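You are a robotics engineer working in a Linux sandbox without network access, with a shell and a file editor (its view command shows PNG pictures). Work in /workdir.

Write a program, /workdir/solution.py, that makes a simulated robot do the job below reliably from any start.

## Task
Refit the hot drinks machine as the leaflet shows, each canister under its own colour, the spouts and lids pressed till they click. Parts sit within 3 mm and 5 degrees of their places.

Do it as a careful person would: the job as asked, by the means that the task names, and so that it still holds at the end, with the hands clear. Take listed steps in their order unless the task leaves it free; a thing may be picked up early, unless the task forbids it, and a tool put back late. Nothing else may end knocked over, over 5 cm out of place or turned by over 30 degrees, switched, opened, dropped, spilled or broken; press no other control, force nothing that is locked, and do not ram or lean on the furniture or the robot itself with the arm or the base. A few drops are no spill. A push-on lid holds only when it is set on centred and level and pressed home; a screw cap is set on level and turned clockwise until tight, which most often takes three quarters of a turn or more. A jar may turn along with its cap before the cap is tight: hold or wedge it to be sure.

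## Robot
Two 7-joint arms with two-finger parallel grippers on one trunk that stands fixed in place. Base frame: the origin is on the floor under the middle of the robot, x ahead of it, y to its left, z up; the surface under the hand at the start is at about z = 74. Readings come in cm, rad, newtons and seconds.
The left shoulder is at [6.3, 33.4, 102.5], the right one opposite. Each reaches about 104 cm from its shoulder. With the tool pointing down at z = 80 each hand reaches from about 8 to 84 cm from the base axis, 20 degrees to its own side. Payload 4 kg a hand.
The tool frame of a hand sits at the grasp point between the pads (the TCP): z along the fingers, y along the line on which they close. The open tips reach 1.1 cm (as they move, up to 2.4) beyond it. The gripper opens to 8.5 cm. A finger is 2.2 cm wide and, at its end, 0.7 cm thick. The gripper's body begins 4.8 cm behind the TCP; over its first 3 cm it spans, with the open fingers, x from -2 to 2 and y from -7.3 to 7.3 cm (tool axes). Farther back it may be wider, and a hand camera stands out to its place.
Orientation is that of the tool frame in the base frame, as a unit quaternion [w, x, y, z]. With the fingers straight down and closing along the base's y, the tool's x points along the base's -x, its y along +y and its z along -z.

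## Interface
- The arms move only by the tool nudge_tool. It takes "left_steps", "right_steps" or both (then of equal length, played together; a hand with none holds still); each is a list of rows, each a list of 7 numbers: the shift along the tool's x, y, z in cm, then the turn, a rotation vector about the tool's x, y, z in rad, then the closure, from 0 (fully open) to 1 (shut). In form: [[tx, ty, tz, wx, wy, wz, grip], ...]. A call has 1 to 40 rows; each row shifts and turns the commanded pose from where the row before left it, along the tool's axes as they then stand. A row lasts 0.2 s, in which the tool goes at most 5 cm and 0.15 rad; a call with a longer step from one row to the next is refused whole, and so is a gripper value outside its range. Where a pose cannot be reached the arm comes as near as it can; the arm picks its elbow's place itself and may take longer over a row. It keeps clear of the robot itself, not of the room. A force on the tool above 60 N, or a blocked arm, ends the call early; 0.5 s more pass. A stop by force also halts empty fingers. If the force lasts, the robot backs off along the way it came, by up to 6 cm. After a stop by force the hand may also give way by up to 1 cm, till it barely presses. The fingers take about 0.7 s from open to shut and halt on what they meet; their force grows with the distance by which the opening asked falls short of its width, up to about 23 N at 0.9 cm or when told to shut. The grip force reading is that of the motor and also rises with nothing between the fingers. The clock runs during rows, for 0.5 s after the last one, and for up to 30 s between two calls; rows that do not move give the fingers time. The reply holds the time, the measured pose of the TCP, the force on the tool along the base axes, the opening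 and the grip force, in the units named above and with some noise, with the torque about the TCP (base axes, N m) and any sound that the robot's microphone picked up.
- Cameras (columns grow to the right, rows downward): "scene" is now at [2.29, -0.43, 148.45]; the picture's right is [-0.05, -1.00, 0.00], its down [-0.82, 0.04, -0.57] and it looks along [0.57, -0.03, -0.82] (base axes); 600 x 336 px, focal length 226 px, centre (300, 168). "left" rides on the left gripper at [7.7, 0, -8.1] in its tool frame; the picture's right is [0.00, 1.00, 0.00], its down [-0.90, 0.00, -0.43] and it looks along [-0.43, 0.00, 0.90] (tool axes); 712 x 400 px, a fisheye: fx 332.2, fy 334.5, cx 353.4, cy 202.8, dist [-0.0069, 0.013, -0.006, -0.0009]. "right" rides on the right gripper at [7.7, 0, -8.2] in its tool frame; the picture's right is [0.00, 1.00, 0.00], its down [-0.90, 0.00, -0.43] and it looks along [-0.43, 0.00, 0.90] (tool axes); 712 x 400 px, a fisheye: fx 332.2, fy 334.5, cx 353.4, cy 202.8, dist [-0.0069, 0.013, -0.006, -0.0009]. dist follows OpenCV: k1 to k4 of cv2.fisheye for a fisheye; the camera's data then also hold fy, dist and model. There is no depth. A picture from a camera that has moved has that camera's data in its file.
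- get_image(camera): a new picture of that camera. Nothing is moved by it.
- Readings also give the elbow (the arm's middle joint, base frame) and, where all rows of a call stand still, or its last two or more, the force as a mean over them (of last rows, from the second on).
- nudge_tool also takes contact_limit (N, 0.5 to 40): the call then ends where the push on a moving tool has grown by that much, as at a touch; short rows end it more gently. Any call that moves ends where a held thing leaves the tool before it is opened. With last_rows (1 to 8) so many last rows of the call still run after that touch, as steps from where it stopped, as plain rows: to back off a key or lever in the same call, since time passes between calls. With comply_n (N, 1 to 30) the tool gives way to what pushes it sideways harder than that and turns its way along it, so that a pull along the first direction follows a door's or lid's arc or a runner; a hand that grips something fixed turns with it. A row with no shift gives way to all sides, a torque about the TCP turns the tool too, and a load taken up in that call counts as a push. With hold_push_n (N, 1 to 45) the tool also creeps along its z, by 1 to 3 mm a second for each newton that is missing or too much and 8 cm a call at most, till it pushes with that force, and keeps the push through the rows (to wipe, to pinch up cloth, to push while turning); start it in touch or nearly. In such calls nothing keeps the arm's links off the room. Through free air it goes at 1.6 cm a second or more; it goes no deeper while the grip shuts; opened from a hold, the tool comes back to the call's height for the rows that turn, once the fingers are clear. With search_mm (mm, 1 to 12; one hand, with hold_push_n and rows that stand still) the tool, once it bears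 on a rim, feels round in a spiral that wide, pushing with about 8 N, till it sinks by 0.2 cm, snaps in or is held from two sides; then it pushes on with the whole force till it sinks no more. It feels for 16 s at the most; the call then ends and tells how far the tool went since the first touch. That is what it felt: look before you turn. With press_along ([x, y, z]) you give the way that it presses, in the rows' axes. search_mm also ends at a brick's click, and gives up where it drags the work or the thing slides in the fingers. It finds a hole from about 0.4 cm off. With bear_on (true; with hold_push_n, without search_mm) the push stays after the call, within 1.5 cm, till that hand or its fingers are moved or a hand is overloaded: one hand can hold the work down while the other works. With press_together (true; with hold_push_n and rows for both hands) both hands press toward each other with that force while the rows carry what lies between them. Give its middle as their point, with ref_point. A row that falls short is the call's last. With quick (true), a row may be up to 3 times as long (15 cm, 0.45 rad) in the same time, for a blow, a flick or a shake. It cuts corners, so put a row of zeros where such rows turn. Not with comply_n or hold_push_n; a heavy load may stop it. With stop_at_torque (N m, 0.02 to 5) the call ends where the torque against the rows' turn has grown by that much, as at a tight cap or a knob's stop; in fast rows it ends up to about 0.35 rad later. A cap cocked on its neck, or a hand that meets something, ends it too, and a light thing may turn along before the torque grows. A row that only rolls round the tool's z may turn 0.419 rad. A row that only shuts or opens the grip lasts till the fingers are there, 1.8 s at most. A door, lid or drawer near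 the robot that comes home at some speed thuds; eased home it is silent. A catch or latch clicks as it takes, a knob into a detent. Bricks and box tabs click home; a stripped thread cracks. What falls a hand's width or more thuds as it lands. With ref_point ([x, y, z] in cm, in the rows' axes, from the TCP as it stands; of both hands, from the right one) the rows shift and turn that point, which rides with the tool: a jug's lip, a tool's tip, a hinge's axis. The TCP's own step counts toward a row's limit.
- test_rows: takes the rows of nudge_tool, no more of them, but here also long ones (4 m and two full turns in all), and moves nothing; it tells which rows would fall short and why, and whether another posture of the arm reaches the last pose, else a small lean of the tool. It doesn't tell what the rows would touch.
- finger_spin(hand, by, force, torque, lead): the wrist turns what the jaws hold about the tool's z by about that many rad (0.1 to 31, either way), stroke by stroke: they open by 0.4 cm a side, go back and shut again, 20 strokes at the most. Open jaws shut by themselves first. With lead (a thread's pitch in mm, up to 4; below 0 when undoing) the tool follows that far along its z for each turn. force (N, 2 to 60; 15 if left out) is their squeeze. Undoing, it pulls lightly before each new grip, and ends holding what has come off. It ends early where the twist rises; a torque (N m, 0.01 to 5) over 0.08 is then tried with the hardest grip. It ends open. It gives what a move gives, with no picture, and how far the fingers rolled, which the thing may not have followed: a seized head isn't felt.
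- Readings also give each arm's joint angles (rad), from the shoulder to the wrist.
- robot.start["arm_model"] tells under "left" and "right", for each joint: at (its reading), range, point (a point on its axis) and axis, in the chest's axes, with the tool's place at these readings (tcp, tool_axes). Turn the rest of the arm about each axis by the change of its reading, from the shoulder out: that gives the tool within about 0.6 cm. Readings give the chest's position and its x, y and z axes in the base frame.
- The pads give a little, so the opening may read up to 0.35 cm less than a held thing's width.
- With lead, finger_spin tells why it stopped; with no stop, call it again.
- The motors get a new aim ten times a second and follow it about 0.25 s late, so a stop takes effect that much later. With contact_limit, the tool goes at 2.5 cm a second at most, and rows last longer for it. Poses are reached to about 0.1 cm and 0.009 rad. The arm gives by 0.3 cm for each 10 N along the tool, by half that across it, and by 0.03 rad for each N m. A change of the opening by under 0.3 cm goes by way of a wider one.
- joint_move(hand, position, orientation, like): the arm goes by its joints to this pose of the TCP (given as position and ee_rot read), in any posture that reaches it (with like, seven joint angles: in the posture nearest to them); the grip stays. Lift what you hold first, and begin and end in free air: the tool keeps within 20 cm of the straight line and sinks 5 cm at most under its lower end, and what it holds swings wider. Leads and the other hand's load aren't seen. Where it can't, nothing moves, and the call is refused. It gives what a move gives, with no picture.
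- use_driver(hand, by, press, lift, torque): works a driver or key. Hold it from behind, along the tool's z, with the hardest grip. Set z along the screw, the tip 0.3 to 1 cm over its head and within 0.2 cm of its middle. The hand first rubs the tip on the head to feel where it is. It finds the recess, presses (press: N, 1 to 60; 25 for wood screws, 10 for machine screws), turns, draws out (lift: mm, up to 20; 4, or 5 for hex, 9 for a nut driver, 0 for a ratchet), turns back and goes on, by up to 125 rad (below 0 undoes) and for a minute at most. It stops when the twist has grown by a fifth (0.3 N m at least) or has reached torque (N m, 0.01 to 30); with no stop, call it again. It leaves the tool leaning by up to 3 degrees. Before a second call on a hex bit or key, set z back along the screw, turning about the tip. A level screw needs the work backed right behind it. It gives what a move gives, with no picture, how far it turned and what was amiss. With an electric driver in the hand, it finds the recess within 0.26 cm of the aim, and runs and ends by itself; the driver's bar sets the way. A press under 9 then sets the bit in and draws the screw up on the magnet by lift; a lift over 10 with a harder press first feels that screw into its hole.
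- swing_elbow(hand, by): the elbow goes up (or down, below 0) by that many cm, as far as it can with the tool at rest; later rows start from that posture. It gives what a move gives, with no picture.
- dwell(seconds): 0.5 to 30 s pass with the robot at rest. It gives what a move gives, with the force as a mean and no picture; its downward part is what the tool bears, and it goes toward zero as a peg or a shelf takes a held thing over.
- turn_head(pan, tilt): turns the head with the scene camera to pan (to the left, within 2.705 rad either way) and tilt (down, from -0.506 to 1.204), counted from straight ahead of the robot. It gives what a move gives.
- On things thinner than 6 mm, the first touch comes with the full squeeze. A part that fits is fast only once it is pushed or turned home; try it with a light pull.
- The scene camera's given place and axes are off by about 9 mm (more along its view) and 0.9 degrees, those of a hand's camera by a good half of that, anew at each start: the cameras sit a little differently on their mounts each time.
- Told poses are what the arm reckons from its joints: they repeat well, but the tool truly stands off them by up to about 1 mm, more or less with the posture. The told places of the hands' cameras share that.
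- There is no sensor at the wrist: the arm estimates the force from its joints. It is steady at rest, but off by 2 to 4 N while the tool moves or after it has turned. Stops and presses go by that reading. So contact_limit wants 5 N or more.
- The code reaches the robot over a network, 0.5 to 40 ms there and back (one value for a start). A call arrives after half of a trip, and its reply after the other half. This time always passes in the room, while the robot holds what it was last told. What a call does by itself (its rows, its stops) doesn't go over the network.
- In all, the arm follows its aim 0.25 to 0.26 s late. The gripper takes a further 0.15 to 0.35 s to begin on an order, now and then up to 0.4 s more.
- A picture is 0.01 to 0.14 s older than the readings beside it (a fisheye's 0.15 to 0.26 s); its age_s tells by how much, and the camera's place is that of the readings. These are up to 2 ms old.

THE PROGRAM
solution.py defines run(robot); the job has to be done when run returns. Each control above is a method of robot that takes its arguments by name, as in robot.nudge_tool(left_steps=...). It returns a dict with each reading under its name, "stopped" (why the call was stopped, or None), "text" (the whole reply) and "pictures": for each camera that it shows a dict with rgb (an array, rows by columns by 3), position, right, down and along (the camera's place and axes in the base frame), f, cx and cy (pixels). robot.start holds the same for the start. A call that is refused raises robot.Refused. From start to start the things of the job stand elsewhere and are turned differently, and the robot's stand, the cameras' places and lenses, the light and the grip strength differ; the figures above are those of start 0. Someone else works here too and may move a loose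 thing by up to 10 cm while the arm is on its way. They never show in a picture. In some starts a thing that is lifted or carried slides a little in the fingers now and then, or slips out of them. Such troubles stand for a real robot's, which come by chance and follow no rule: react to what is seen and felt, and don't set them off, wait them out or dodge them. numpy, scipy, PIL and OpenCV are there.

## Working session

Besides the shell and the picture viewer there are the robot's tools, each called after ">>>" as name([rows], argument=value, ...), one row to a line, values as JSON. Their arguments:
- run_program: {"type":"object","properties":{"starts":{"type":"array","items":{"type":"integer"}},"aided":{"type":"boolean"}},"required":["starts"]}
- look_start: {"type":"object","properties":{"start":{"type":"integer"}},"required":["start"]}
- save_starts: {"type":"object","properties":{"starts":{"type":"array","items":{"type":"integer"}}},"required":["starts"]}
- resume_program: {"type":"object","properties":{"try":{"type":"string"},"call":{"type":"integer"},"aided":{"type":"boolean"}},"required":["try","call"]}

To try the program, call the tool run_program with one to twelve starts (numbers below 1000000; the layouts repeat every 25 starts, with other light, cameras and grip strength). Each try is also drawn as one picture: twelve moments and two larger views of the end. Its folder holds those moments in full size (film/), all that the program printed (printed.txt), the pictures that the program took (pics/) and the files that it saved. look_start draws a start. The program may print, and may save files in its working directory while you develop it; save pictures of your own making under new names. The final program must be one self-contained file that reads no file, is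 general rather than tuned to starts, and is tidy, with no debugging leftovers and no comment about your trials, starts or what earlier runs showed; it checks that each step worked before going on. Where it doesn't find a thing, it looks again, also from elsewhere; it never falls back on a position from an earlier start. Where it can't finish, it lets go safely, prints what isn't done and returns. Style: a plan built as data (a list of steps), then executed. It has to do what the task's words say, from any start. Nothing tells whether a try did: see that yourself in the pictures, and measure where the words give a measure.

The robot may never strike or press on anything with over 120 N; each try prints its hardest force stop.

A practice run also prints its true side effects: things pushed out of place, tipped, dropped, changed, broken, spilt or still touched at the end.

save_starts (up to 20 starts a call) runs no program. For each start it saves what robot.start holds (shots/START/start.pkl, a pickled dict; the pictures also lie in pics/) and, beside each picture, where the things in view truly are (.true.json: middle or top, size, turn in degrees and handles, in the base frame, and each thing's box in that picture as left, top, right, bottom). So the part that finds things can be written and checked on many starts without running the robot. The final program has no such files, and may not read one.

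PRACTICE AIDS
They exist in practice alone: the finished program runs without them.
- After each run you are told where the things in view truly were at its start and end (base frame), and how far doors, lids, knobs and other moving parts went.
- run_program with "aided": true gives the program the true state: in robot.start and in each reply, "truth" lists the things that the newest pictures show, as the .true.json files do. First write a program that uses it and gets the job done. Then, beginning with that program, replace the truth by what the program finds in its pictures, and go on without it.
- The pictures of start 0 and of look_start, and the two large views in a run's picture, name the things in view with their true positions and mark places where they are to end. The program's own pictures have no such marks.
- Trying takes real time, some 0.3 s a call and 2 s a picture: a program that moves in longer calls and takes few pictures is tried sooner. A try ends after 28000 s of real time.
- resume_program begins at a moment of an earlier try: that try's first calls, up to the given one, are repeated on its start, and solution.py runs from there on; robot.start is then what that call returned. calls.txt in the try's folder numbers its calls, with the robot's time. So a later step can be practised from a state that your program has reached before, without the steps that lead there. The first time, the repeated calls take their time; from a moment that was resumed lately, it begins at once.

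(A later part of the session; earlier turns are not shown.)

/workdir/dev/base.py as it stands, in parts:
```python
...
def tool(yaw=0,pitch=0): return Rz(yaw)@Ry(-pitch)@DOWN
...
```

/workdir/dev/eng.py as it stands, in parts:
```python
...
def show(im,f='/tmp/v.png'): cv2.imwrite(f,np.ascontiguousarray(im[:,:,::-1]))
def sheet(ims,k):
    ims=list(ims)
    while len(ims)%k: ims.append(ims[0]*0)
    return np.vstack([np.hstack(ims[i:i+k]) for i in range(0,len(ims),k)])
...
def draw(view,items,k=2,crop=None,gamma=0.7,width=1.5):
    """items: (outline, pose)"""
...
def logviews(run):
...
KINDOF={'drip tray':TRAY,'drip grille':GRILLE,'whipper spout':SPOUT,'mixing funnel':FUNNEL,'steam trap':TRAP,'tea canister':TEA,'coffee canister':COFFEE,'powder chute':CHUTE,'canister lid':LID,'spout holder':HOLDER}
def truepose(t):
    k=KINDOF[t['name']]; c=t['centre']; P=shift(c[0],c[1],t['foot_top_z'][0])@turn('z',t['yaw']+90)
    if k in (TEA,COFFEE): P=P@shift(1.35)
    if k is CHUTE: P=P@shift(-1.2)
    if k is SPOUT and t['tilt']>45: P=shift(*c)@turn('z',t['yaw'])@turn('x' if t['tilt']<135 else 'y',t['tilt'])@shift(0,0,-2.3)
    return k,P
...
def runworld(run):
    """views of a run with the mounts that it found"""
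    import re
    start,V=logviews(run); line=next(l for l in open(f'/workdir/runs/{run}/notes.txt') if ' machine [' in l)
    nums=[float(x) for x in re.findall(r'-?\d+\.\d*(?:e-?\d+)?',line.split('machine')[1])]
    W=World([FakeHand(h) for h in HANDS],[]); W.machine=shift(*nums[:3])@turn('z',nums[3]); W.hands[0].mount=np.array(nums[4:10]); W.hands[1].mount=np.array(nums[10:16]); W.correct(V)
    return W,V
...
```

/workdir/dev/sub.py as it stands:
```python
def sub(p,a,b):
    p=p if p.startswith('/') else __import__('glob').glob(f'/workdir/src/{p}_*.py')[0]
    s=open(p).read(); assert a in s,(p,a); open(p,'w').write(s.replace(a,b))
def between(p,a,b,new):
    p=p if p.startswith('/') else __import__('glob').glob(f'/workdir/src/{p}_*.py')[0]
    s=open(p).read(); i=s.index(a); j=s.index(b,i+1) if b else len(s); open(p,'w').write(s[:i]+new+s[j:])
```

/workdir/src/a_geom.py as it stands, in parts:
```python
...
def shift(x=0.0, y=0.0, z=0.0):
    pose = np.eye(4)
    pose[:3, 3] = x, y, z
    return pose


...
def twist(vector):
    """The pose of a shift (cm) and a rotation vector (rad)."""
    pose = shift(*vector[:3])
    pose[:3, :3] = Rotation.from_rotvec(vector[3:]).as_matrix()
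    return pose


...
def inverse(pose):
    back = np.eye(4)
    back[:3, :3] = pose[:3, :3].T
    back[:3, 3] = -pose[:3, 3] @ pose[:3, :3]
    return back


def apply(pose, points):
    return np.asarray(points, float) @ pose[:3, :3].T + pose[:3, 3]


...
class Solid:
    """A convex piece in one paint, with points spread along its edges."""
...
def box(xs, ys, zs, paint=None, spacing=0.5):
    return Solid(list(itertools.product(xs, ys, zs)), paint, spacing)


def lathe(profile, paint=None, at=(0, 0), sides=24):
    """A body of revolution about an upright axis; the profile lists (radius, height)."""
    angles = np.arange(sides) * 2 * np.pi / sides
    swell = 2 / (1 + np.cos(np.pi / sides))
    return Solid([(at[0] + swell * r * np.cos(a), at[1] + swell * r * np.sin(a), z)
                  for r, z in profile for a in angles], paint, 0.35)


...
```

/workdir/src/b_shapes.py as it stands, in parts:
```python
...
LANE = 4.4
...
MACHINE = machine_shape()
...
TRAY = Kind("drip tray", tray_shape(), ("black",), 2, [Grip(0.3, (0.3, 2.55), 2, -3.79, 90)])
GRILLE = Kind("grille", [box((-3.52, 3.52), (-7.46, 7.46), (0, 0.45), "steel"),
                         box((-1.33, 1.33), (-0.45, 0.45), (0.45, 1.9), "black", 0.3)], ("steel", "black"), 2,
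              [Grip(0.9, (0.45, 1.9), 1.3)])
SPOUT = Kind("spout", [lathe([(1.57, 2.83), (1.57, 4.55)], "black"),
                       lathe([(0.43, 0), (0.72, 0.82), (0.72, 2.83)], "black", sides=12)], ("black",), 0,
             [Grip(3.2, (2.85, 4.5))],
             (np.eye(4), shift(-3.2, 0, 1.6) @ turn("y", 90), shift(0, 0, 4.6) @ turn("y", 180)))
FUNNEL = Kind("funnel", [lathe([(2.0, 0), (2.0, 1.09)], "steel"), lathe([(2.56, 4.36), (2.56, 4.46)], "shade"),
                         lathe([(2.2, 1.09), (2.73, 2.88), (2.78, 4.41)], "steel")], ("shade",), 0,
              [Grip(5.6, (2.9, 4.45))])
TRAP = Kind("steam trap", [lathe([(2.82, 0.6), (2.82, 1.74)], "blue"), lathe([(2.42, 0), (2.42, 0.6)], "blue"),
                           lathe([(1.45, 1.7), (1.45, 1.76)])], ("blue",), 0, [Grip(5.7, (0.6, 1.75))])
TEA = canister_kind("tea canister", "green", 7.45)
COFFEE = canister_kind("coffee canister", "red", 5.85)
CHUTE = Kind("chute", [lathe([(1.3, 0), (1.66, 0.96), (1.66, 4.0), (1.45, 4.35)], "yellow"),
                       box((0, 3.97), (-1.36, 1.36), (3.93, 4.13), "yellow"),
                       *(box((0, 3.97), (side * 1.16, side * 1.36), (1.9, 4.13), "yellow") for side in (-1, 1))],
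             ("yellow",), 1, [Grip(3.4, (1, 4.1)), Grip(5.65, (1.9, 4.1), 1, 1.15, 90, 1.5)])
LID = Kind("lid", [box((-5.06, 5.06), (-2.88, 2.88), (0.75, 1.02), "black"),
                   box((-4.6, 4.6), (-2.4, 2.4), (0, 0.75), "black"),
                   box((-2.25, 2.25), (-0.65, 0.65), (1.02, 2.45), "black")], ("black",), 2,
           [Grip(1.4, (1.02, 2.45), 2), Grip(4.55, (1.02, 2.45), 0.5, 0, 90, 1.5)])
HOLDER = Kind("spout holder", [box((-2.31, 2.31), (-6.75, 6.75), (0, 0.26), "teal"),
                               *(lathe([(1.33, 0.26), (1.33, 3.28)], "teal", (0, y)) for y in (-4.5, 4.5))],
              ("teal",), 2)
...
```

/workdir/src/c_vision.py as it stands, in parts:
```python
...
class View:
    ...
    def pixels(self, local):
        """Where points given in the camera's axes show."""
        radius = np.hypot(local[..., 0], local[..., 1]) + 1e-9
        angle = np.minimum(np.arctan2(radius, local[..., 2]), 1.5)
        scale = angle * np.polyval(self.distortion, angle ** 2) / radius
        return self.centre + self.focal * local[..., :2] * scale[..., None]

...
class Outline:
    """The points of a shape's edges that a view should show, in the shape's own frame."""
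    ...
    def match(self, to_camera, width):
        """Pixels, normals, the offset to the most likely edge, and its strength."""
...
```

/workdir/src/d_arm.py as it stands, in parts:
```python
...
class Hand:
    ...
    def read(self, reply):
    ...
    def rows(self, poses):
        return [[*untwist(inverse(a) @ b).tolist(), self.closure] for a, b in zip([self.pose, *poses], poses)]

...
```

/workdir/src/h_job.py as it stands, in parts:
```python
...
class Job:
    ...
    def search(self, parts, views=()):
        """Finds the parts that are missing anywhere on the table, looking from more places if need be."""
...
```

```bash
cd /workdir/dev; cat fitp.py | head -24; cat > /tmp/a.py <<'E'
from eng import *
S={}
for run in ('013_start0','013_start3','013_start16'):
  _,V=logviews(run)
  for v in V:
    for t in v.truth or []:
      if t['name'] in KINDOF: S.setdefault(t['name'],set()).add(tuple(t['size']))
  T={}
  for v in V[-30:]:
    for t in v.truth or []:
      if t['name'] in KINDOF and t['centre'][2]>76.4 and t['tilt']==0: T[t['name'],round(t['centre'][1]/8.8+.25)]=(t['centre'],t['foot_top_z'])
  if run=='013_start16': print(T)
print(S); print({k for v in V for t in v.truth or [] for k in t})
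E
./py /tmp/a.py
```

```text
from dims import *
X=pickle.load(open('cal0c.pkl','rb'))[0]
V=oldviews('006_start0'); V5=oldviews('005_start0')
def tray(l,w,h): return [box((-w,w),(-l,l),(0,h),'black')]
def grille(l,w,t,a,b,h): return [box((-w,w),(-l,l),(0,t),'steel'),box((-a,a),(-b,b),(t,h),'black',0.3)]
def trap(r,h,z0,r0): return [lathe([(r,z0),(r,h)],'blue'),lathe([(r0,0),(r0,z0)],'blue')]
def funnel(r,h,r1,z1,r0,z0,ri,r2): return [lathe([(r0,0),(r0,z0)],'steel'),lathe([(r2,z0),(r1,z1),(r,h-0.05)],'steel'),lathe([(ri,h-0.1),(ri,h)],'shade')]
def spout(r,h,z0,r0,z1,r1): return [lathe([(r,z0),(r,h)],'black'),lathe([(r1,0),(r0,z1),(r0,z0)],'black')]
def chute(r,h,z0,r0,l,w,z1,z2): return [lathe([(r0,0),(r,z0),(r,h)],'yellow'),box((0,l),(-w,w),(z1,z2),'yellow')]
def lid(l,w,z0,z1,a,b,h): return [box((-l,l),(-w,w),(z0,z1),'black'),box((-l+.5,l-.5),(-w+.5,w-.5),(0,z0),'black'),box((-a,a),(-b,b),(z1,h),'black')]
def can(l,w,h,o,oz,r,H,tl,tw):
    a=np.arange(16)*np.pi/8
    return [box((-l,l),(-w,w),(0,h),'red'),Solid([(x,r*np.cos(t),oz+r*np.sin(t)) for x in (-l,-o) for t in a],'red',0.35),box((-tl,tl),(-tw,tw),(h,H),'steel')]
def holder(l,w,t,s,r,h): return [box((-w,w),(-l,l),(0,t),'teal')]+[lathe([(r,t),(r,h)],'teal',(0,q*s)) for q in (-1,1)]
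sel=lambda *n:[v for v in V if v.name in n]
jobs=[('tray',tray,dict(l=8,w=4,h=2.6),sel('tray'),shift(37.2,-23.9,74)@turn('z',2)),
('grille',grille,dict(l=7.6,w=3.6,t=.3,a=1.4,b=.5,h=2),sel('grille')+V5[8:11],shift(36.8,-4.3,74)@turn('z',1)),
('trap',trap,dict(r=2.85,h=1.8,z0=.6,r0=2.3),sel('trap')[:1]+sel('trap')[2:]+V5[7:12],shift(47,-14.6,74)),
('funnel',funnel,dict(r=2.8,h=4.4,r1=2.7,z1=3,r0=1.9,z0=1.2,ri=2.55,r2=2.05),sel('funnel'),shift(56.7,-28.2,74)),
('spout',spout,dict(r=1.6,h=4.6,z0=2.7,r0=.75,z1=.8,r1=.5),sel('spout'),shift(47.1,-38.9,74)),
('chute',chute,dict(r=1.6,h=4.4,z0=1,r0=1.3,l=4.1,w=1.4,z1=2,z2=4.3),sel('chute')+V5[8:12],shift(39.2,8.8,74)@turn('z',231)@shift(-1.2)),
('lid',lid,dict(l=5.1,w=2.9,z0=.7,z1=1,a=2,b=.5,h=2.5),sel('lid'),shift(40.1,27.9,74)@turn('z',74)),
('can',can,dict(l=5,w=2.8,h=2,o=7.7,oz=2.9,r=1,H=10.5,tl=5,tw=2.8),sel('can')[:3]+V5[8:9]+V5[11:14],shift(46.9,16.7,74)@turn('z',182)@shift(1.35)),
('holder',holder,dict(l=6.8,w=2.4,t=.4,s=4.5,r=1.35,h=3.4),V5[7:12]+sel('funnel'),shift(65,-22.5,74)),
{('mixing funnel', -1): ([51.9, -9.4, 89.6], [87.4, 91.8]), ('steam trap', 0): ([51.8, -0.6, 92.1], [91.2, 93.0]), ('tea canister', 0): ([60.6, -0.5, 98.8], [93.6, 104.1]), ('mixing funnel', 0): ([51.8, -0.6, 89.6], [87.4, 91.8]), ('steam trap', -1): ([51.9, -9.4, 92.1], [91.2, 93.0]), ('coffee canister', 3): ([60.0, 25.9, 79.2], [74.0, 84.5]), ('drip tray', 0): ([49.7, -4.9, 76.5], [75.2, 77.8]), ('drip grille', 0): ([49.6, -4.8, 78.1], [77.1, 79.1]), ('whipper spout', 0): ([51.8, -0.6, 85.9], [83.6, 88.2]), ('coffee canister', -1): ([60.6, -9.4, 98.8], [93.6, 104.1]), ('powder chute', 0): ([53.0, -0.5, 94.5], [92.3, 96.7]), ('whipper spout', -1): ([51.8, -9.4, 85.9], [83.6, 88.2]), ('powder chute', -1): ([53.1, -9.4, 94.5], [92.3, 96.7]), ('canister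 lid', 0): ([61.9, -0.5, 104.8], [103.5, 106.0]), ('canister lid', -1): ([61.9, -9.4, 104.8], [103.5, 106.0])}
{'mixing funnel': {(5.7, 5.5, 4.4)}, 'steam trap': {(5.8, 5.6, 1.8)}, 'tea canister': {(5.6, 12.7, 10.5)}, 'powder chute': {(3.4, 5.7, 4.4)}, 'coffee canister': {(5.6, 12.7, 10.5)}, 'drip tray': {(16.0, 8.0, 2.6)}, 'drip grille': {(15.2, 7.2, 2.0)}, 'whipper spout': {(3.2, 3.2, 4.6)}, 'canister lid': {(5.8, 10.2, 2.5)}, 'spout holder': {(13.6, 4.8, 3.4)}}
{'now', 'moves', 'size', 'tilt', 'foot_top_z', 'pivot', 'centre', 'yaw', 'name', 'axis', 'shut_open', 'handles'}
```

```bash
cd /workdir/dev; cat > bundle.py <<'E'
from eng import *
from scipy import sparse
from scipy.sparse.linalg import spsolve
from multiprocessing import Pool
def machine(wy,px,pz,bx,bz,tx,tz,tx2,sx,sz0,sz1,kx,kz,ky,rx,ry,ry1,ry2,rx1,rz0,rz,lx,ly0,ly1,lz0,lz1,hr,hz,fx0,fx1,fz0,fz,fy,g0,g1,g2,gz1,gz,gx0,gx1,s0,s1,s2):
    wide=(-wy,wy)
    S=[box((px,bx),wide,(0,pz),"case",1),box((bx,tx),wide,(0,bz),"case",1),box((sx,bx),wide,(sz0,sz1),"case",1),box((tx,tx2),wide,(0,tz),"case",1),box((kx,bx),(-ky,ky),(rz0,kz),"black")]
    for side,colour in ((1,"green"),(-1,"red")):
        lane=side*LANE; rail=((rx,ry),(rx,ry1),(rx1,ry2),(kx,ry2),(kx,ry)); guide=((g0,fz0),(g0,gz1),(g1,gz),(g2,gz),(g2,fz0)); stop=((s0,fz0),(s0,gz1),(s1,gz),(s2,gz),(s2,fz0))
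        S+=[Solid([(x,side*y,z) for x,y in rail for z in (rz0,rz)],"black"),box((sx-0.05,sx+0.1),(side*ly0,side*ly1),(lz0,lz1),colour),lathe([(hr,sz1-.1),(hr,sz1+.04)],"steel",(0,lane)),
            box((fx0,fx1),(lane-fy,lane+fy),(fz0,fz),"black"),Solid([(x,lane+y,z) for x,z in stop for y in (-fy,fy)],"black")]
        S+=[Solid([(x,lane+w*y,z) for y,z in guide for x in (gx0,gx1)],"black") for w in (-1,1)]
    return S
def tray(w,l,h,z0,i):
    walls=[box((-w,w),(s*6.9,s*l),(z0,1.9),"black") for s in (-1,1)]+[box((-w,w),(s*(l-i),s*l),(z0,h),"black") for s in (-1,1)]+[box((s*(w-i),s*w),(-l,l),(z0,h),"black") for s in (-1,1)]
    return [box((-w,w),(-l,l),(z0,0.4),"black"),*walls]
def grille(w,l,z0,t,a,b,h): return [box((-w,w),(-l,l),(z0,t),'steel'),box((-a,a),(-b,b),(t,h),'black',0.3)]
def spout(r,h,z0,r0,z1,r1,zz): return [lathe([(r,z0),(r,h)],'black'),lathe([(r1,zz),(r0,z1),(r0,z0)],'black',sides=12)]
def funnel(r,h,r1,z1,r0,z0,ri,r2,hi,zz): return [lathe([(r0,zz),(r0,z0)],'steel'),lathe([(ri,hi-0.1),(ri,hi)],'shade'),lathe([(r2,z0),(r1,z1),(r,h)],'steel')]
def trap(r,h,z0,r0,zz): return [lathe([(r,z0),(r,h)],'blue'),lathe([(r0,zz),(r0,z0)],'blue'),lathe([(1.45,h-.04),(1.45,h+.02)])]
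def chute(r,h,h1,r1,z0,r0,zz,l,w,z1,z2): return [lathe([(r0,zz),(r,z0),(r,h1),(r1,h)],'yellow'),box((0,l),(-w,w),(z2-.2,z2),'yellow'),*(box((0,l),(s*(w-.2),s*w),(z1,z2),'yellow') for s in (-1,1))]
def lid(l,w,z0,z1,a,b,h,l0,w0,zz): return [box((-l,l),(-w,w),(z0,z1),'black'),box((-l0,l0),(-w0,w0),(zz,z0),'black'),box((-a,a),(-b,b),(z1,h),'black')]
def can(colour):
  def f(l,w,h,zz,o,oz,r,H,tl,tw,pl,pw,tea,cof):
    ring=np.arange(16)*np.pi/8; level=tea if colour=='green' else cof
    S=[box((-l,l),(-w,w),(zz,h),colour),Solid([(x,r*np.cos(a),oz+r*np.sin(a)) for x in (-l,-o) for a in ring],colour,0.2),box((-pl,pl),(-pw,pw),(level-.1,level),'powder')]
    for s in (-1,1): S+=[box((s*(tl-.15),s*tl),(-tw,tw),(h,H),'steel'),box((-tl,tl),(s*(tw-.17),s*tw),(h,H),'steel')]
    return S
  return f
P={'machine':dict(wy=9.97,px=-6.76,pz=1.15,bx=4.38,bz=19.39,tx=16.95,tz=38.85,tx2=24.1,sx=-3.14,sz0=11.17,sz1=12.38,kx=1.97,kz=2.24,ky=8.69,rx=-6.49,ry=9.88,ry1=8.54,ry2=8.11,rx1=-5.29,rz0=1.26,rz=2.32,lx=0,ly0=1.43,ly1=7.39,lz0=11.35,lz1=12.19,hr=1.4,hz=0,fx0=4.68,fx1=5.09,fz0=19.6,fz=19.96,fy=2.38,g0=2.91,g1=3.18,g2=3.48,gz1=20.23,gz=20.61,gx0=5.81,gx1=14.74,s0=15.39,s1=15.54,s2=15.72),
'tray':dict(w=3.93,l=7.9,h=2.55,z0=0.05,i=.28),'grille':dict(w=3.52,l=7.46,z0=0,t=.45,a=1.33,b=.45,h=1.9),'spout':dict(r=1.57,h=4.55,z0=2.83,r0=.72,z1=.82,r1=.43,zz=0),
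'funnel':dict(r=2.78,h=4.41,r1=2.73,z1=2.88,r0=2.0,z0=1.09,ri=2.56,r2=2.2,hi=4.46,zz=0),'trap':dict(r=2.82,h=1.74,z0=.6,r0=2.42,zz=0),
'chute':dict(r=1.66,h=4.35,h1=4.0,r1=1.45,z0=.96,r0=1.3,zz=0,l=3.97,w=1.36,z1=1.9,z2=4.13),'lid':dict(l=5.06,w=2.88,z0=.75,z1=1.02,a=2.25,b=.65,h=2.45,l0=4.6,w0=2.4,zz=0),
'can':dict(l=4.91,w=2.72,h=2.38,zz=0,o=7.61,oz=1.55,r=.88,H=10.45,tl=4.91,tw=2.72,pl=4.73,pw=2.52,tea=7.45,cof=5.85)}
B={'machine':('machine',machine),TRAY:('tray',tray),GRILLE:('grille',grille),SPOUT:('spout',spout),FUNNEL:('funnel',funnel),TRAP:('trap',trap),CHUTE:('chute',chute),LID:('lid',lid),TEA:('can',can('green')),COFFEE:('can',can('red'))}
SEATZ={TRAY:75.2,GRILLE:77.1,SPOUT:83.6,FUNNEL:87.4,TRAP:91.2,TEA:93.6,COFFEE:93.6,CHUTE:92.3,LID:103.5}
def load(runs):
    global VIEWS,X0
    VIEWS=[]; X0={}
    for run in runs:
        W,V=runworld(run); M=shift(round(W.machine[0,3]-1.8)+1.8,round(W.machine[1,3]/5)*5,74)
        for h in W.hands: X0[run,h.name]=h.mount.copy()
        for v in V:
            T=[t for t in v.truth or [] if t['name'] in KINDOF]
            if any(t['tilt']>2 for t in T): continue
            v.run=run; v.things=[('machine',M,None)]
            for t in T:
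                k,p=truepose(t); z=t['foot_top_z'][0]
                rest=k is not HOLDER and t['tilt']==0 and (z==74 or abs(z-SEATZ[k])<.01)
                v.things.append((k,p,(run,k.name,tuple(t['centre']),t['yaw']) if rest else False))
            VIEWS.append(v)
def work(i):
    v=VIEWS[i]; v.pose=v.told@twist(X[v.run,v.hand])@twist(E[i]); out=[]
    placed=[(k,p@twist(np.array([*D[key][:3],0,0,D[key][3]])) if key else p,key) for k,p,key in v.things]
    bodies=[(SOL.get(k) or k.solids,p) for k,p,key in placed]
    for n,(k,p,key) in enumerate(placed):
        if key is False: continue
        sol=SOL[k]; o=Outline(sol,p,v,bodies[:n]+bodies[n+1:])
        if len(o.points)<8: continue
        T=inverse(v.pose)@p; px,nr,off,st=o.match(T,WIDTH); d=lambda T,Q:((v.pixels(apply(T,Q))-px)*nr).sum(1); cols={}
        for name,alt in ALT[k].items():
            Q=np.zeros_like(o.points)
            for si in np.unique(o.ids[:,0]):
                sel=o.ids[:,0]==si; s=sol[si]; j=o.ids[sel,1]; c=alt[si]; Q[sel]=c[s.ends[j,0]]*(1-s.shares[j])+c[s.ends[j,1]]*s.shares[j]
            col=d(T,Q)/0.01; col[abs(col)<1e-6]=0; cols['dim',B[k][0],name]=col
        for j in range(6):
            e=np.zeros(6); e[j]=1e-4; cols['X',v.run,v.hand,j]=cols['E',i,j]=d(twist(-e)@T,o.points)/1e-4
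            if key and j in (0,1,2,5): cols['D',key,min(j,3)]=d(T@twist(e),o.points)/1e-4
        out.append((list(cols),sparse.coo_matrix(np.array(list(cols.values())).T),off,np.minimum(st/.25,1),B[k][0]))
    return out
if __name__=='__main__':
    load(sys.argv[1:]); print(len(VIEWS),'views',flush=True)
    X={k:x.copy() for k,x in X0.items()}; E=np.zeros((len(VIEWS),6)); D={key:np.zeros(4) for v in VIEWS for _,_,key in v.things if key}; P0={g:dict(p) for g,p in P.items()}
    for WIDTH in (3,2.5,2,1.5,1.5):
        SOL={k:f(**P[g]) for k,(g,f) in B.items()}
        ALT={k:{n:[s.corners for s in f(**{**P[g],n:P[g][n]+.01})] for n in P[g]} for k,(g,f) in B.items()}
        with Pool(2) as pool: R=[r for rs in pool.map(work,range(len(VIEWS)),8) for r in rs]
        index={}; rows=[];cols=[];vals=[]; n0=0
        for names,J,off,w,g in R:
            m=np.array([index.setdefault(n,len(index)) for n in names]); rows.append(J.row+n0); cols.append(m[J.col]); vals.append(J.data); n0+=len(off)
        A=sparse.csr_matrix((np.concatenate(vals),(np.concatenate(rows),np.concatenate(cols)))); b=np.concatenate([r[2] for r in R]); w=np.concatenate([r[3] for r in R]); G=np.concatenate([[r[4]]*len(r[2]) for r in R])
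        sig=np.zeros(len(index)); cur=np.zeros(len(index))
        for n,j in index.items():
            if n[0]=='dim': sig[j]=0.1; cur[j]=P[n[1]][n[2]]-P0[n[1]][n[2]]
            if n[0]=='X': sig[j]=(1,1,1,.03,.03,.03)[n[3]]; cur[j]=X[n[1:3]][n[3]]-X0[n[1:3]][n[3]]
            if n[0]=='E': sig[j]=(.04,.0012)[n[2]//3]; cur[j]=E[n[1],n[2]]
            if n[0]=='D': sig[j]=(.025,.025,.002,.005)[n[2]]; cur[j]=D[n[1]][n[2]]
        x=np.zeros(len(index))
        for sc in np.array([1,.6,.4,.3])*WIDTH+.1:
            t=w/(1+((b-A@x)/sc)**2)**1.5/10; At=A.T.multiply(t).tocsr(); x=spsolve((At@A+sparse.diags(sig**-2.)).tocsc(),At@b-cur/sig**2)
        for n,j in index.items():
            if n[0]=='dim': P[n[1]][n[2]]+=x[j]
            if n[0]=='X': X[n[1:3]][n[3]]+=x[j]
            if n[0]=='E': E[n[1],n[2]]+=x[j]
            if n[0]=='D': D[n[1]][n[2]]+=x[j]
        r=abs(b-A@x); print(WIDTH,{str(g):round(float(np.median(r[(G==g)&(w>0)])),2) for g in np.unique(G)},E.std(0).round(4),flush=True)
    for g in P: print(g,', '.join(f'{n}={P[g][n]:.2f}'+(f'({P[g][n]-P0[g][n]:+.2f})' if abs(P[g][n]-P0[g][n])>.04 else '') for n in P[g]))
    for k in X: print(k,X[k]-X0[k])
    pickle.dump((P,X),open('bundle.pkl','wb'))
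E
time ./py bundle.py 013_start0 013_start3 013_start16 013_start6
```

```text
251 views
3 {'can': 0.39, 'chute': 0.32, 'funnel': 0.65, 'grille': 0.4, 'lid': 0.31, 'machine': 0.33, 'spout': 0.3, 'trap': 0.34, 'tray': 0.47} [0.023 0.021 0.014 0.001 0.001 0.   ]
2.5 {'can': 0.35, 'chute': 0.31, 'funnel': 0.56, 'grille': 0.36, 'lid': 0.29, 'machine': 0.3, 'spout': 0.26, 'trap': 0.32, 'tray': 0.46} [0.024 0.022 0.013 0.001 0.001 0.   ]
2 {'can': 0.35, 'chute': 0.31, 'funnel': 0.68, 'grille': 0.35, 'lid': 0.28, 'machine': 0.3, 'spout': 0.27, 'trap': 0.33, 'tray': 0.46} [0.022 0.021 0.012 0.    0.001 0.   ]
1.5 {'can': 0.35, 'chute': 0.32, 'funnel': 0.52, 'grille': 0.35, 'lid': 0.26, 'machine': 0.3, 'spout': 0.27, 'trap': 0.33, 'tray': 0.46} [0.02  0.019 0.01  0.    0.001 0.   ]
1.5 {'can': 0.35, 'chute': 0.31, 'funnel': 0.52, 'grille': 0.35, 'lid': 0.26, 'machine': 0.3, 'spout': 0.27, 'trap': 0.34, 'tray': 0.45} [0.02  0.018 0.01  0.    0.001 0.   ]
machine wy=9.98, px=-6.81(-0.05), pz=1.05(-0.10), bx=4.33(-0.05), bz=19.39, tx=17.03(+0.08), tz=38.93(+0.08), tx2=24.12, sx=-3.25(-0.11), sz0=11.18, sz1=12.38, kx=1.91(-0.06), kz=2.25, ky=8.69, rx=-6.60(-0.11), ry=9.88, ry1=8.55, ry2=8.13, rx1=-5.31, rz0=1.21(-0.05), rz=2.33, lx=0.00, ly0=1.43, ly1=7.37, lz0=11.36, lz1=12.21, hr=1.45(+0.05), hz=0.00, fx0=4.59(-0.09), fx1=4.99(-0.10), fz0=19.60, fz=19.95, fy=2.37, g0=2.93, g1=3.17, g2=3.49, gz1=20.24, gz=20.61, gx0=5.73(-0.08), gx1=14.66(-0.08), s0=15.32(-0.07), s1=15.54, s2=15.70
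tray w=3.94, l=7.86, h=2.52, z0=0.08, i=0.27
grille w=3.54, l=7.57(+0.11), z0=-0.04, t=0.37(-0.08), a=1.33, b=0.47, h=1.91
spout r=1.55, h=4.45(-0.10), z0=2.80, r0=0.71, z1=0.82, r1=0.43, zz=0.01
funnel r=2.79, h=4.39, r1=2.82(+0.09), z1=2.65(-0.23), r0=2.01, z0=1.21(+0.12), ri=2.52(-0.04), r2=2.07(-0.13), hi=4.38(-0.08), zz=-0.02
trap r=2.81, h=1.77, z0=0.64(+0.04), r0=2.55(+0.13), zz=0.20(+0.20)
chute r=1.65, h=4.31(-0.04), h1=4.08(+0.08), r1=1.42, z0=0.87(-0.09), r0=1.32, zz=0.02, l=3.98, w=1.35, z1=1.82(-0.08), z2=4.12
lid l=5.09, w=2.88, z0=1.00(+0.25), z1=0.95(-0.07), a=2.16(-0.09), b=0.63, h=2.40(-0.05), l0=4.95(+0.35), w0=2.85(+0.45), zz=0.02
can l=4.93, w=2.74, h=2.40, zz=0.06(+0.06), o=7.63, oz=1.52, r=0.91, H=10.49(+0.04), tl=4.89, tw=2.72, pl=4.75, pw=2.54, tea=7.49, cof=5.87
('013_start0', 'left') [ 0.053  0.003 -0.077  0.    -0.001  0.001]
('013_start0', 'right') [-0.041  0.009 -0.063  0.001  0.001 -0.001]
('013_start3', 'left') [ 0.054 -0.004 -0.02  -0.    -0.002  0.003]
('013_start3', 'right') [-0.001  0.025 -0.033  0.001 -0.001  0.001]
('013_start16', 'left') [-0.032 -0.037 -0.011  0.    -0.    -0.001]
('013_start16', 'right') [-0.084 -0.039 -0.023 -0.     0.002 -0.002]
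('013_start6', 'left') [-0.02   0.109 -0.072  0.003  0.001 -0.002]
('013_start6', 'right') [-0.07   0.009 -0.09   0.001  0.001 -0.005]
real	1m26.932s
user	2m26.188s
sys	0m5.325s
```

```bash
cd /workdir/dev; cat > /tmp/a.py <<'E'
from bundle import *
import bundle
P,X=pickle.load(open('bundle.pkl','rb')); load(['013_start0','013_start16']); ims=[]
import re
for k,which in ((LID,('observe lid','inspect lid')),(FUNNEL,('close','inspect funnel')),(TRAY,('observe drip','inspect drip'))):
  for run in ('013_start0','013_start16'):
    N=open(f'/workdir/runs/{run}/notes.txt').read().split('\n')
    for w in which:
      j=[j for j,l in enumerate(N) if w in l and (w!='close' or 'funnel' in N[j-1])][-1]; c=int(re.search(r'#(\d+)',N[j]).group(1))
      v=next(v for v in bundle.VIEWS if v.run==run and v.call==c); v.pose=v.told@twist(X[run,v.hand])
      p=min((p for kk,p,key in v.things if kk is k),key=lambda p:np.linalg.norm(p[:3,3]-v.tool[:3,3]))
      o=Outline(B[k][1](**P[B[k][0]]),p,v,[(MACHINE,v.things[0][1])]+[(kk.solids,q) for kk,q,_ in v.things[1:] if q is not p])
      ims.append(draw(v,[(o,p)],k=3,crop=480))
show(sheet(ims,4))
E
./py /tmp/a.py
```

```text
Traceback (most recent call last):
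  File "/tmp/a.py", line 10, in <module>
    v=next(v for v in bundle.VIEWS if v.run==run and v.call==c); v.pose=v.told@twist(X[run,v.hand])
StopIteration
```

View /tmp/v.png

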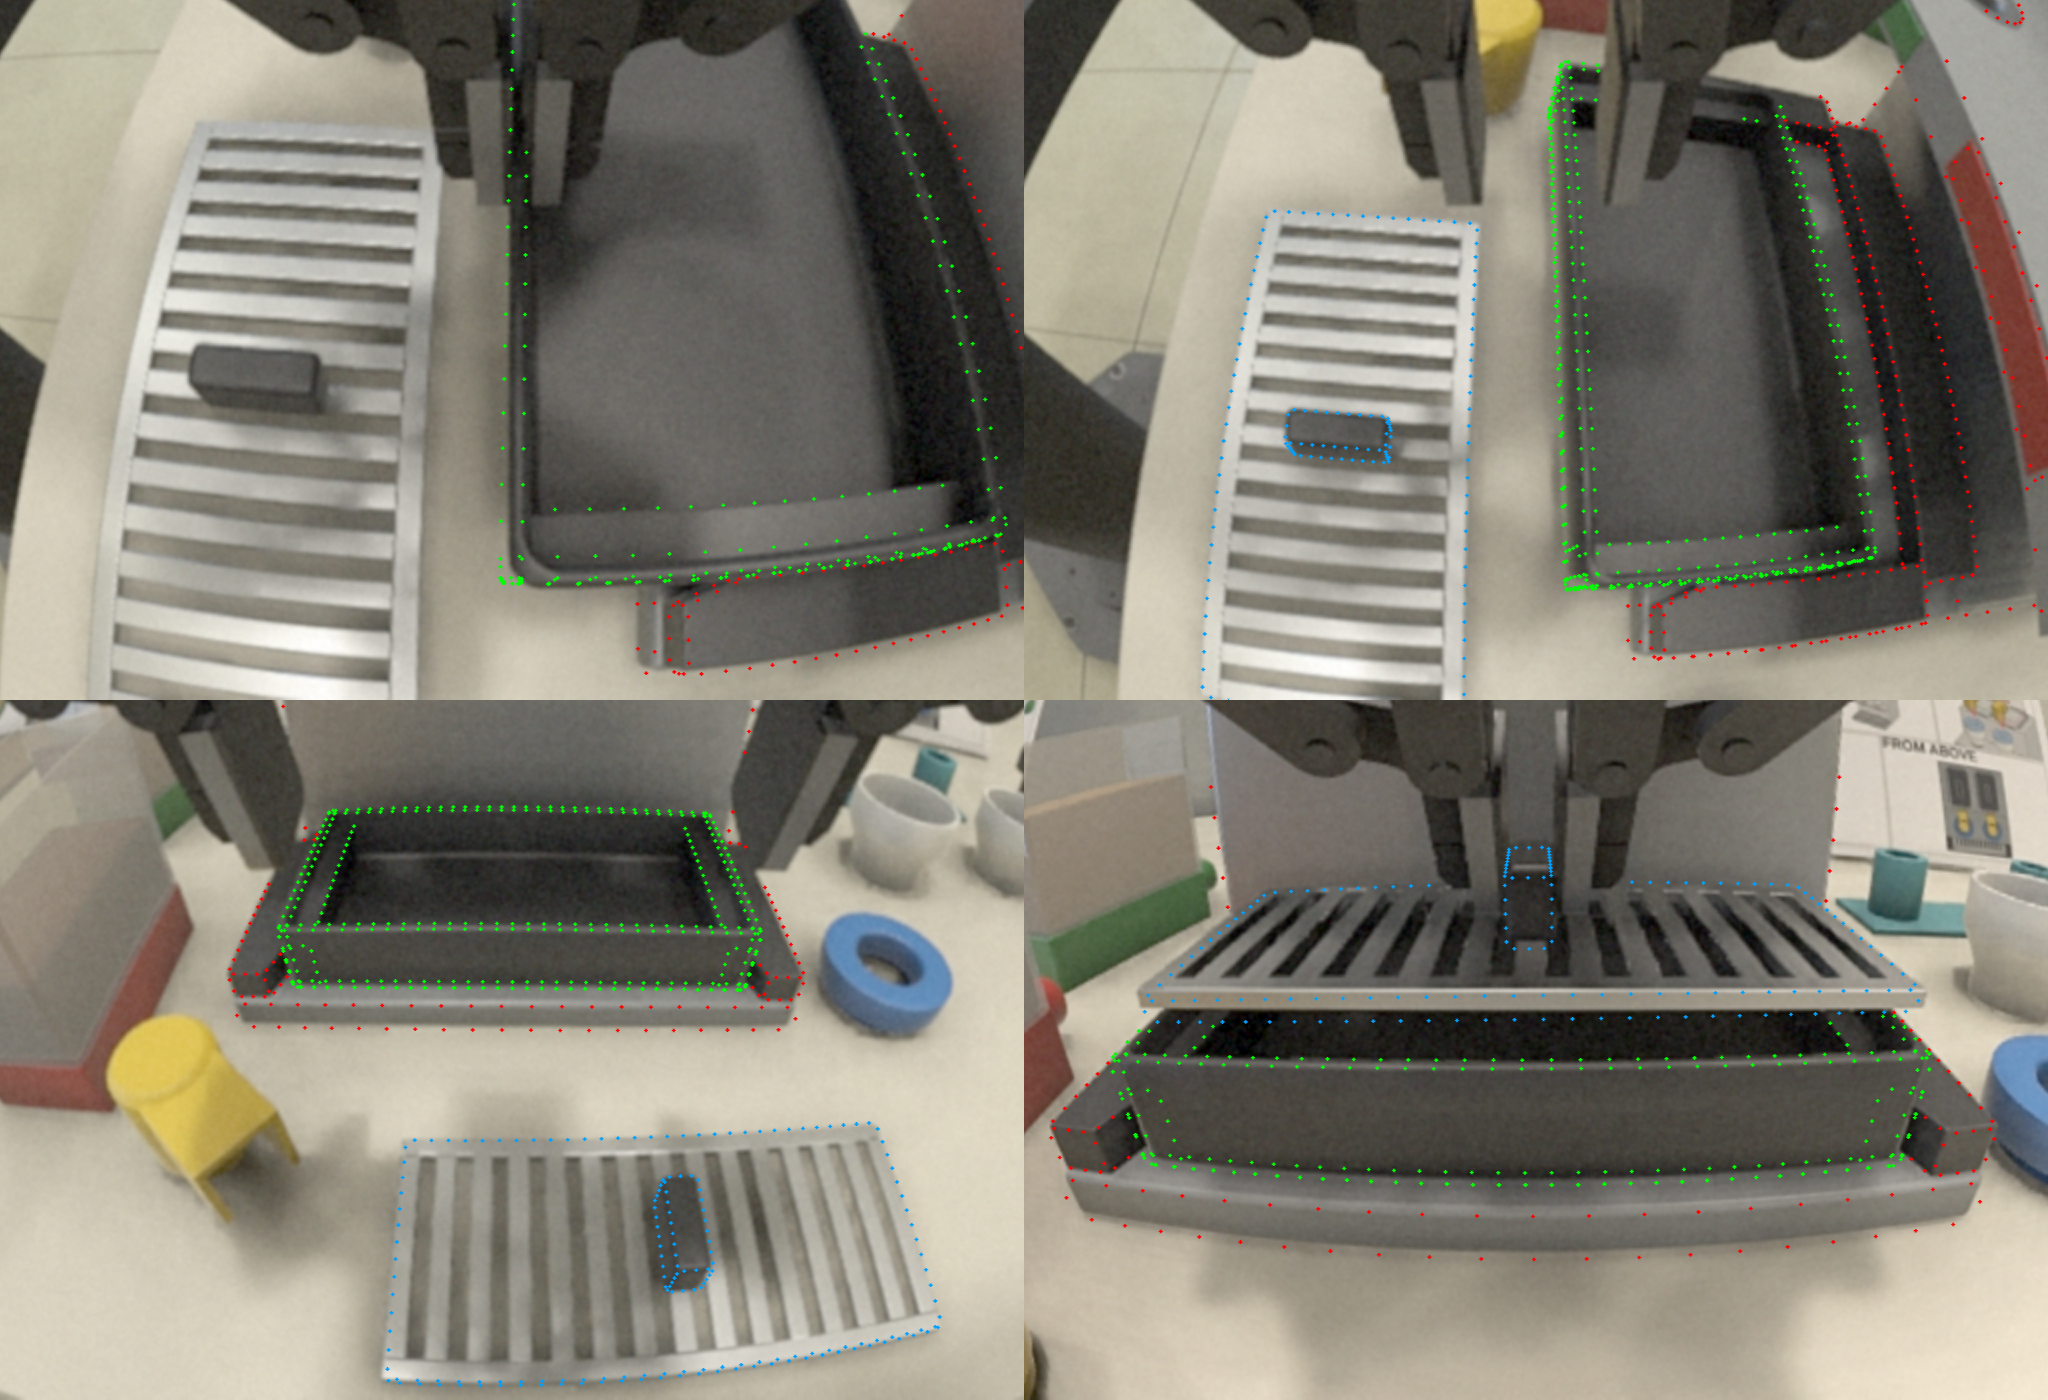

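```bash
cd /workdir/dev; sed -i "s/013_start0/013_start3/g; s/crop=480/crop=400/" /tmp/a.py; ./py /tmp/a.py && echo ok
```

```text
ok
```

View /tmp/v.png

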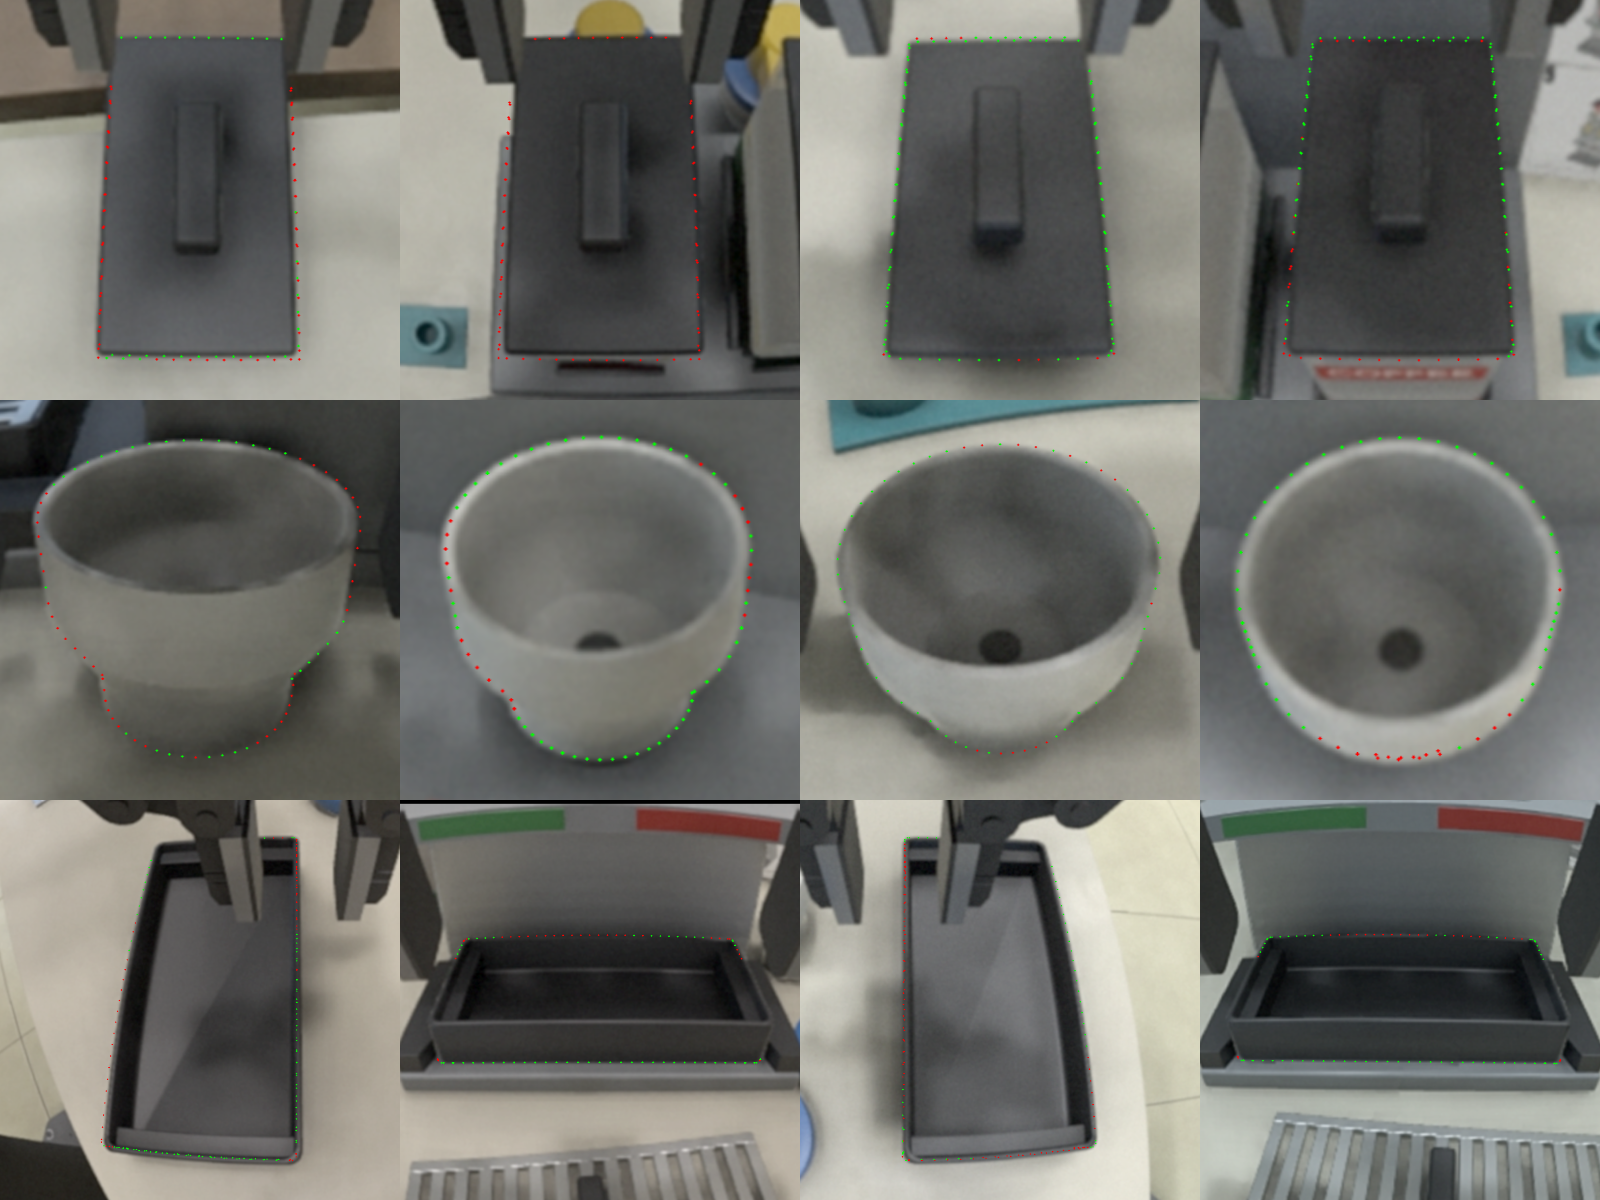

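```bash
cd /workdir/dev; cat > /tmp/e.py <<'E'
from sub import *
f='/workdir/dev/bundle.py'
sub(f,"def funnel(r,h,r1,z1,r0,z0,ri,r2,hi,zz): return [","def funnel(r,h,r1,z1,r0,z0,ri,r2,zz):\n    hi=h+0.02\n    return [")
sub(f,"hi=4.46,","")
sub(f,"def lid(l,w,z0,z1,a,b,h,l0,w0,zz): return [","def lid(l,w,z0,z1,a,b,h):\n    l0,w0,zz=4.6,2.4,0\n    return [")
sub(f,"z0=.75,z1=1.02,a=2.25,b=.65,h=2.45,l0=4.6,w0=2.4,zz=0","z0=.72,z1=1.02,a=2.25,b=.65,h=2.45")
sub(f,"if any(t['tilt']>2 for t in T): continue","if any(t['tilt']>2 and t['name']=='drip tray' or t['tilt']>8 for t in T): continue")
E
./py /tmp/e.py; ./py bundle.py 013_start0 013_start3 013_start16 013_start6 | sed -n 6,15p
```

```text
1.5 {'can': 0.34, 'chute': 0.29, 'funnel': 0.49, 'grille': 0.35, 'lid': 0.26, 'machine': 0.3, 'spout': 0.27, 'trap': 0.34, 'tray': 0.41} [0.021 0.018 0.01  0.    0.001 0.   ]
machine wy=9.98, px=-6.82(-0.06), pz=1.08(-0.07), bx=4.35, bz=19.41, tx=17.02(+0.07), tz=38.96(+0.11), tx2=24.12, sx=-3.24(-0.10), sz0=11.19, sz1=12.40, kx=1.90(-0.07), kz=2.28, ky=8.68, rx=-6.60(-0.11), ry=9.88, ry1=8.55, ry2=8.13, rx1=-5.31, rz0=1.24, rz=2.36, lx=0.00, ly0=1.43, ly1=7.37, lz0=11.38, lz1=12.22, hr=1.46(+0.06), hz=0.00, fx0=4.60(-0.08), fx1=5.00(-0.09), fz0=19.62, fz=19.97, fy=2.38, g0=2.93, g1=3.17, g2=3.49, gz1=20.26, gz=20.63, gx0=5.73(-0.08), gx1=14.67(-0.07), s0=15.32(-0.07), s1=15.54, s2=15.70
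tray w=3.94, l=7.85(-0.05), h=2.56, z0=0.10(+0.05), i=0.28
grille w=3.54, l=7.57(+0.11), z0=-0.02, t=0.39(-0.06), a=1.33, b=0.47, h=1.92
spout r=1.56, h=4.47(-0.08), z0=2.82, r0=0.71, z1=0.83, r1=0.43, zz=0.03
funnel r=2.81, h=4.37, r1=2.81(+0.08), z1=2.64(-0.24), r0=2.00, z0=1.23(+0.14), ri=2.53, r2=2.06(-0.14), zz=-0.00
trap r=2.82, h=1.79(+0.05), z0=0.67(+0.07), r0=2.57(+0.15), zz=0.24(+0.24)
chute r=1.65, h=4.33, h1=4.11(+0.11), r1=1.42, z0=0.86(-0.10), r0=1.32, zz=0.04, l=3.98, w=1.35, z1=1.83(-0.07), z2=4.14
lid l=5.04, w=2.86, z0=0.48(-0.24), z1=1.00, a=2.16(-0.09), b=0.65, h=2.41
can l=4.94, w=2.73, h=2.42(+0.04), zz=0.08(+0.08), o=7.62, oz=1.53, r=0.91, H=10.51(+0.06), tl=4.90, tw=2.72, pl=4.75, pw=2.55, tea=7.50(+0.05), cof=5.88
```

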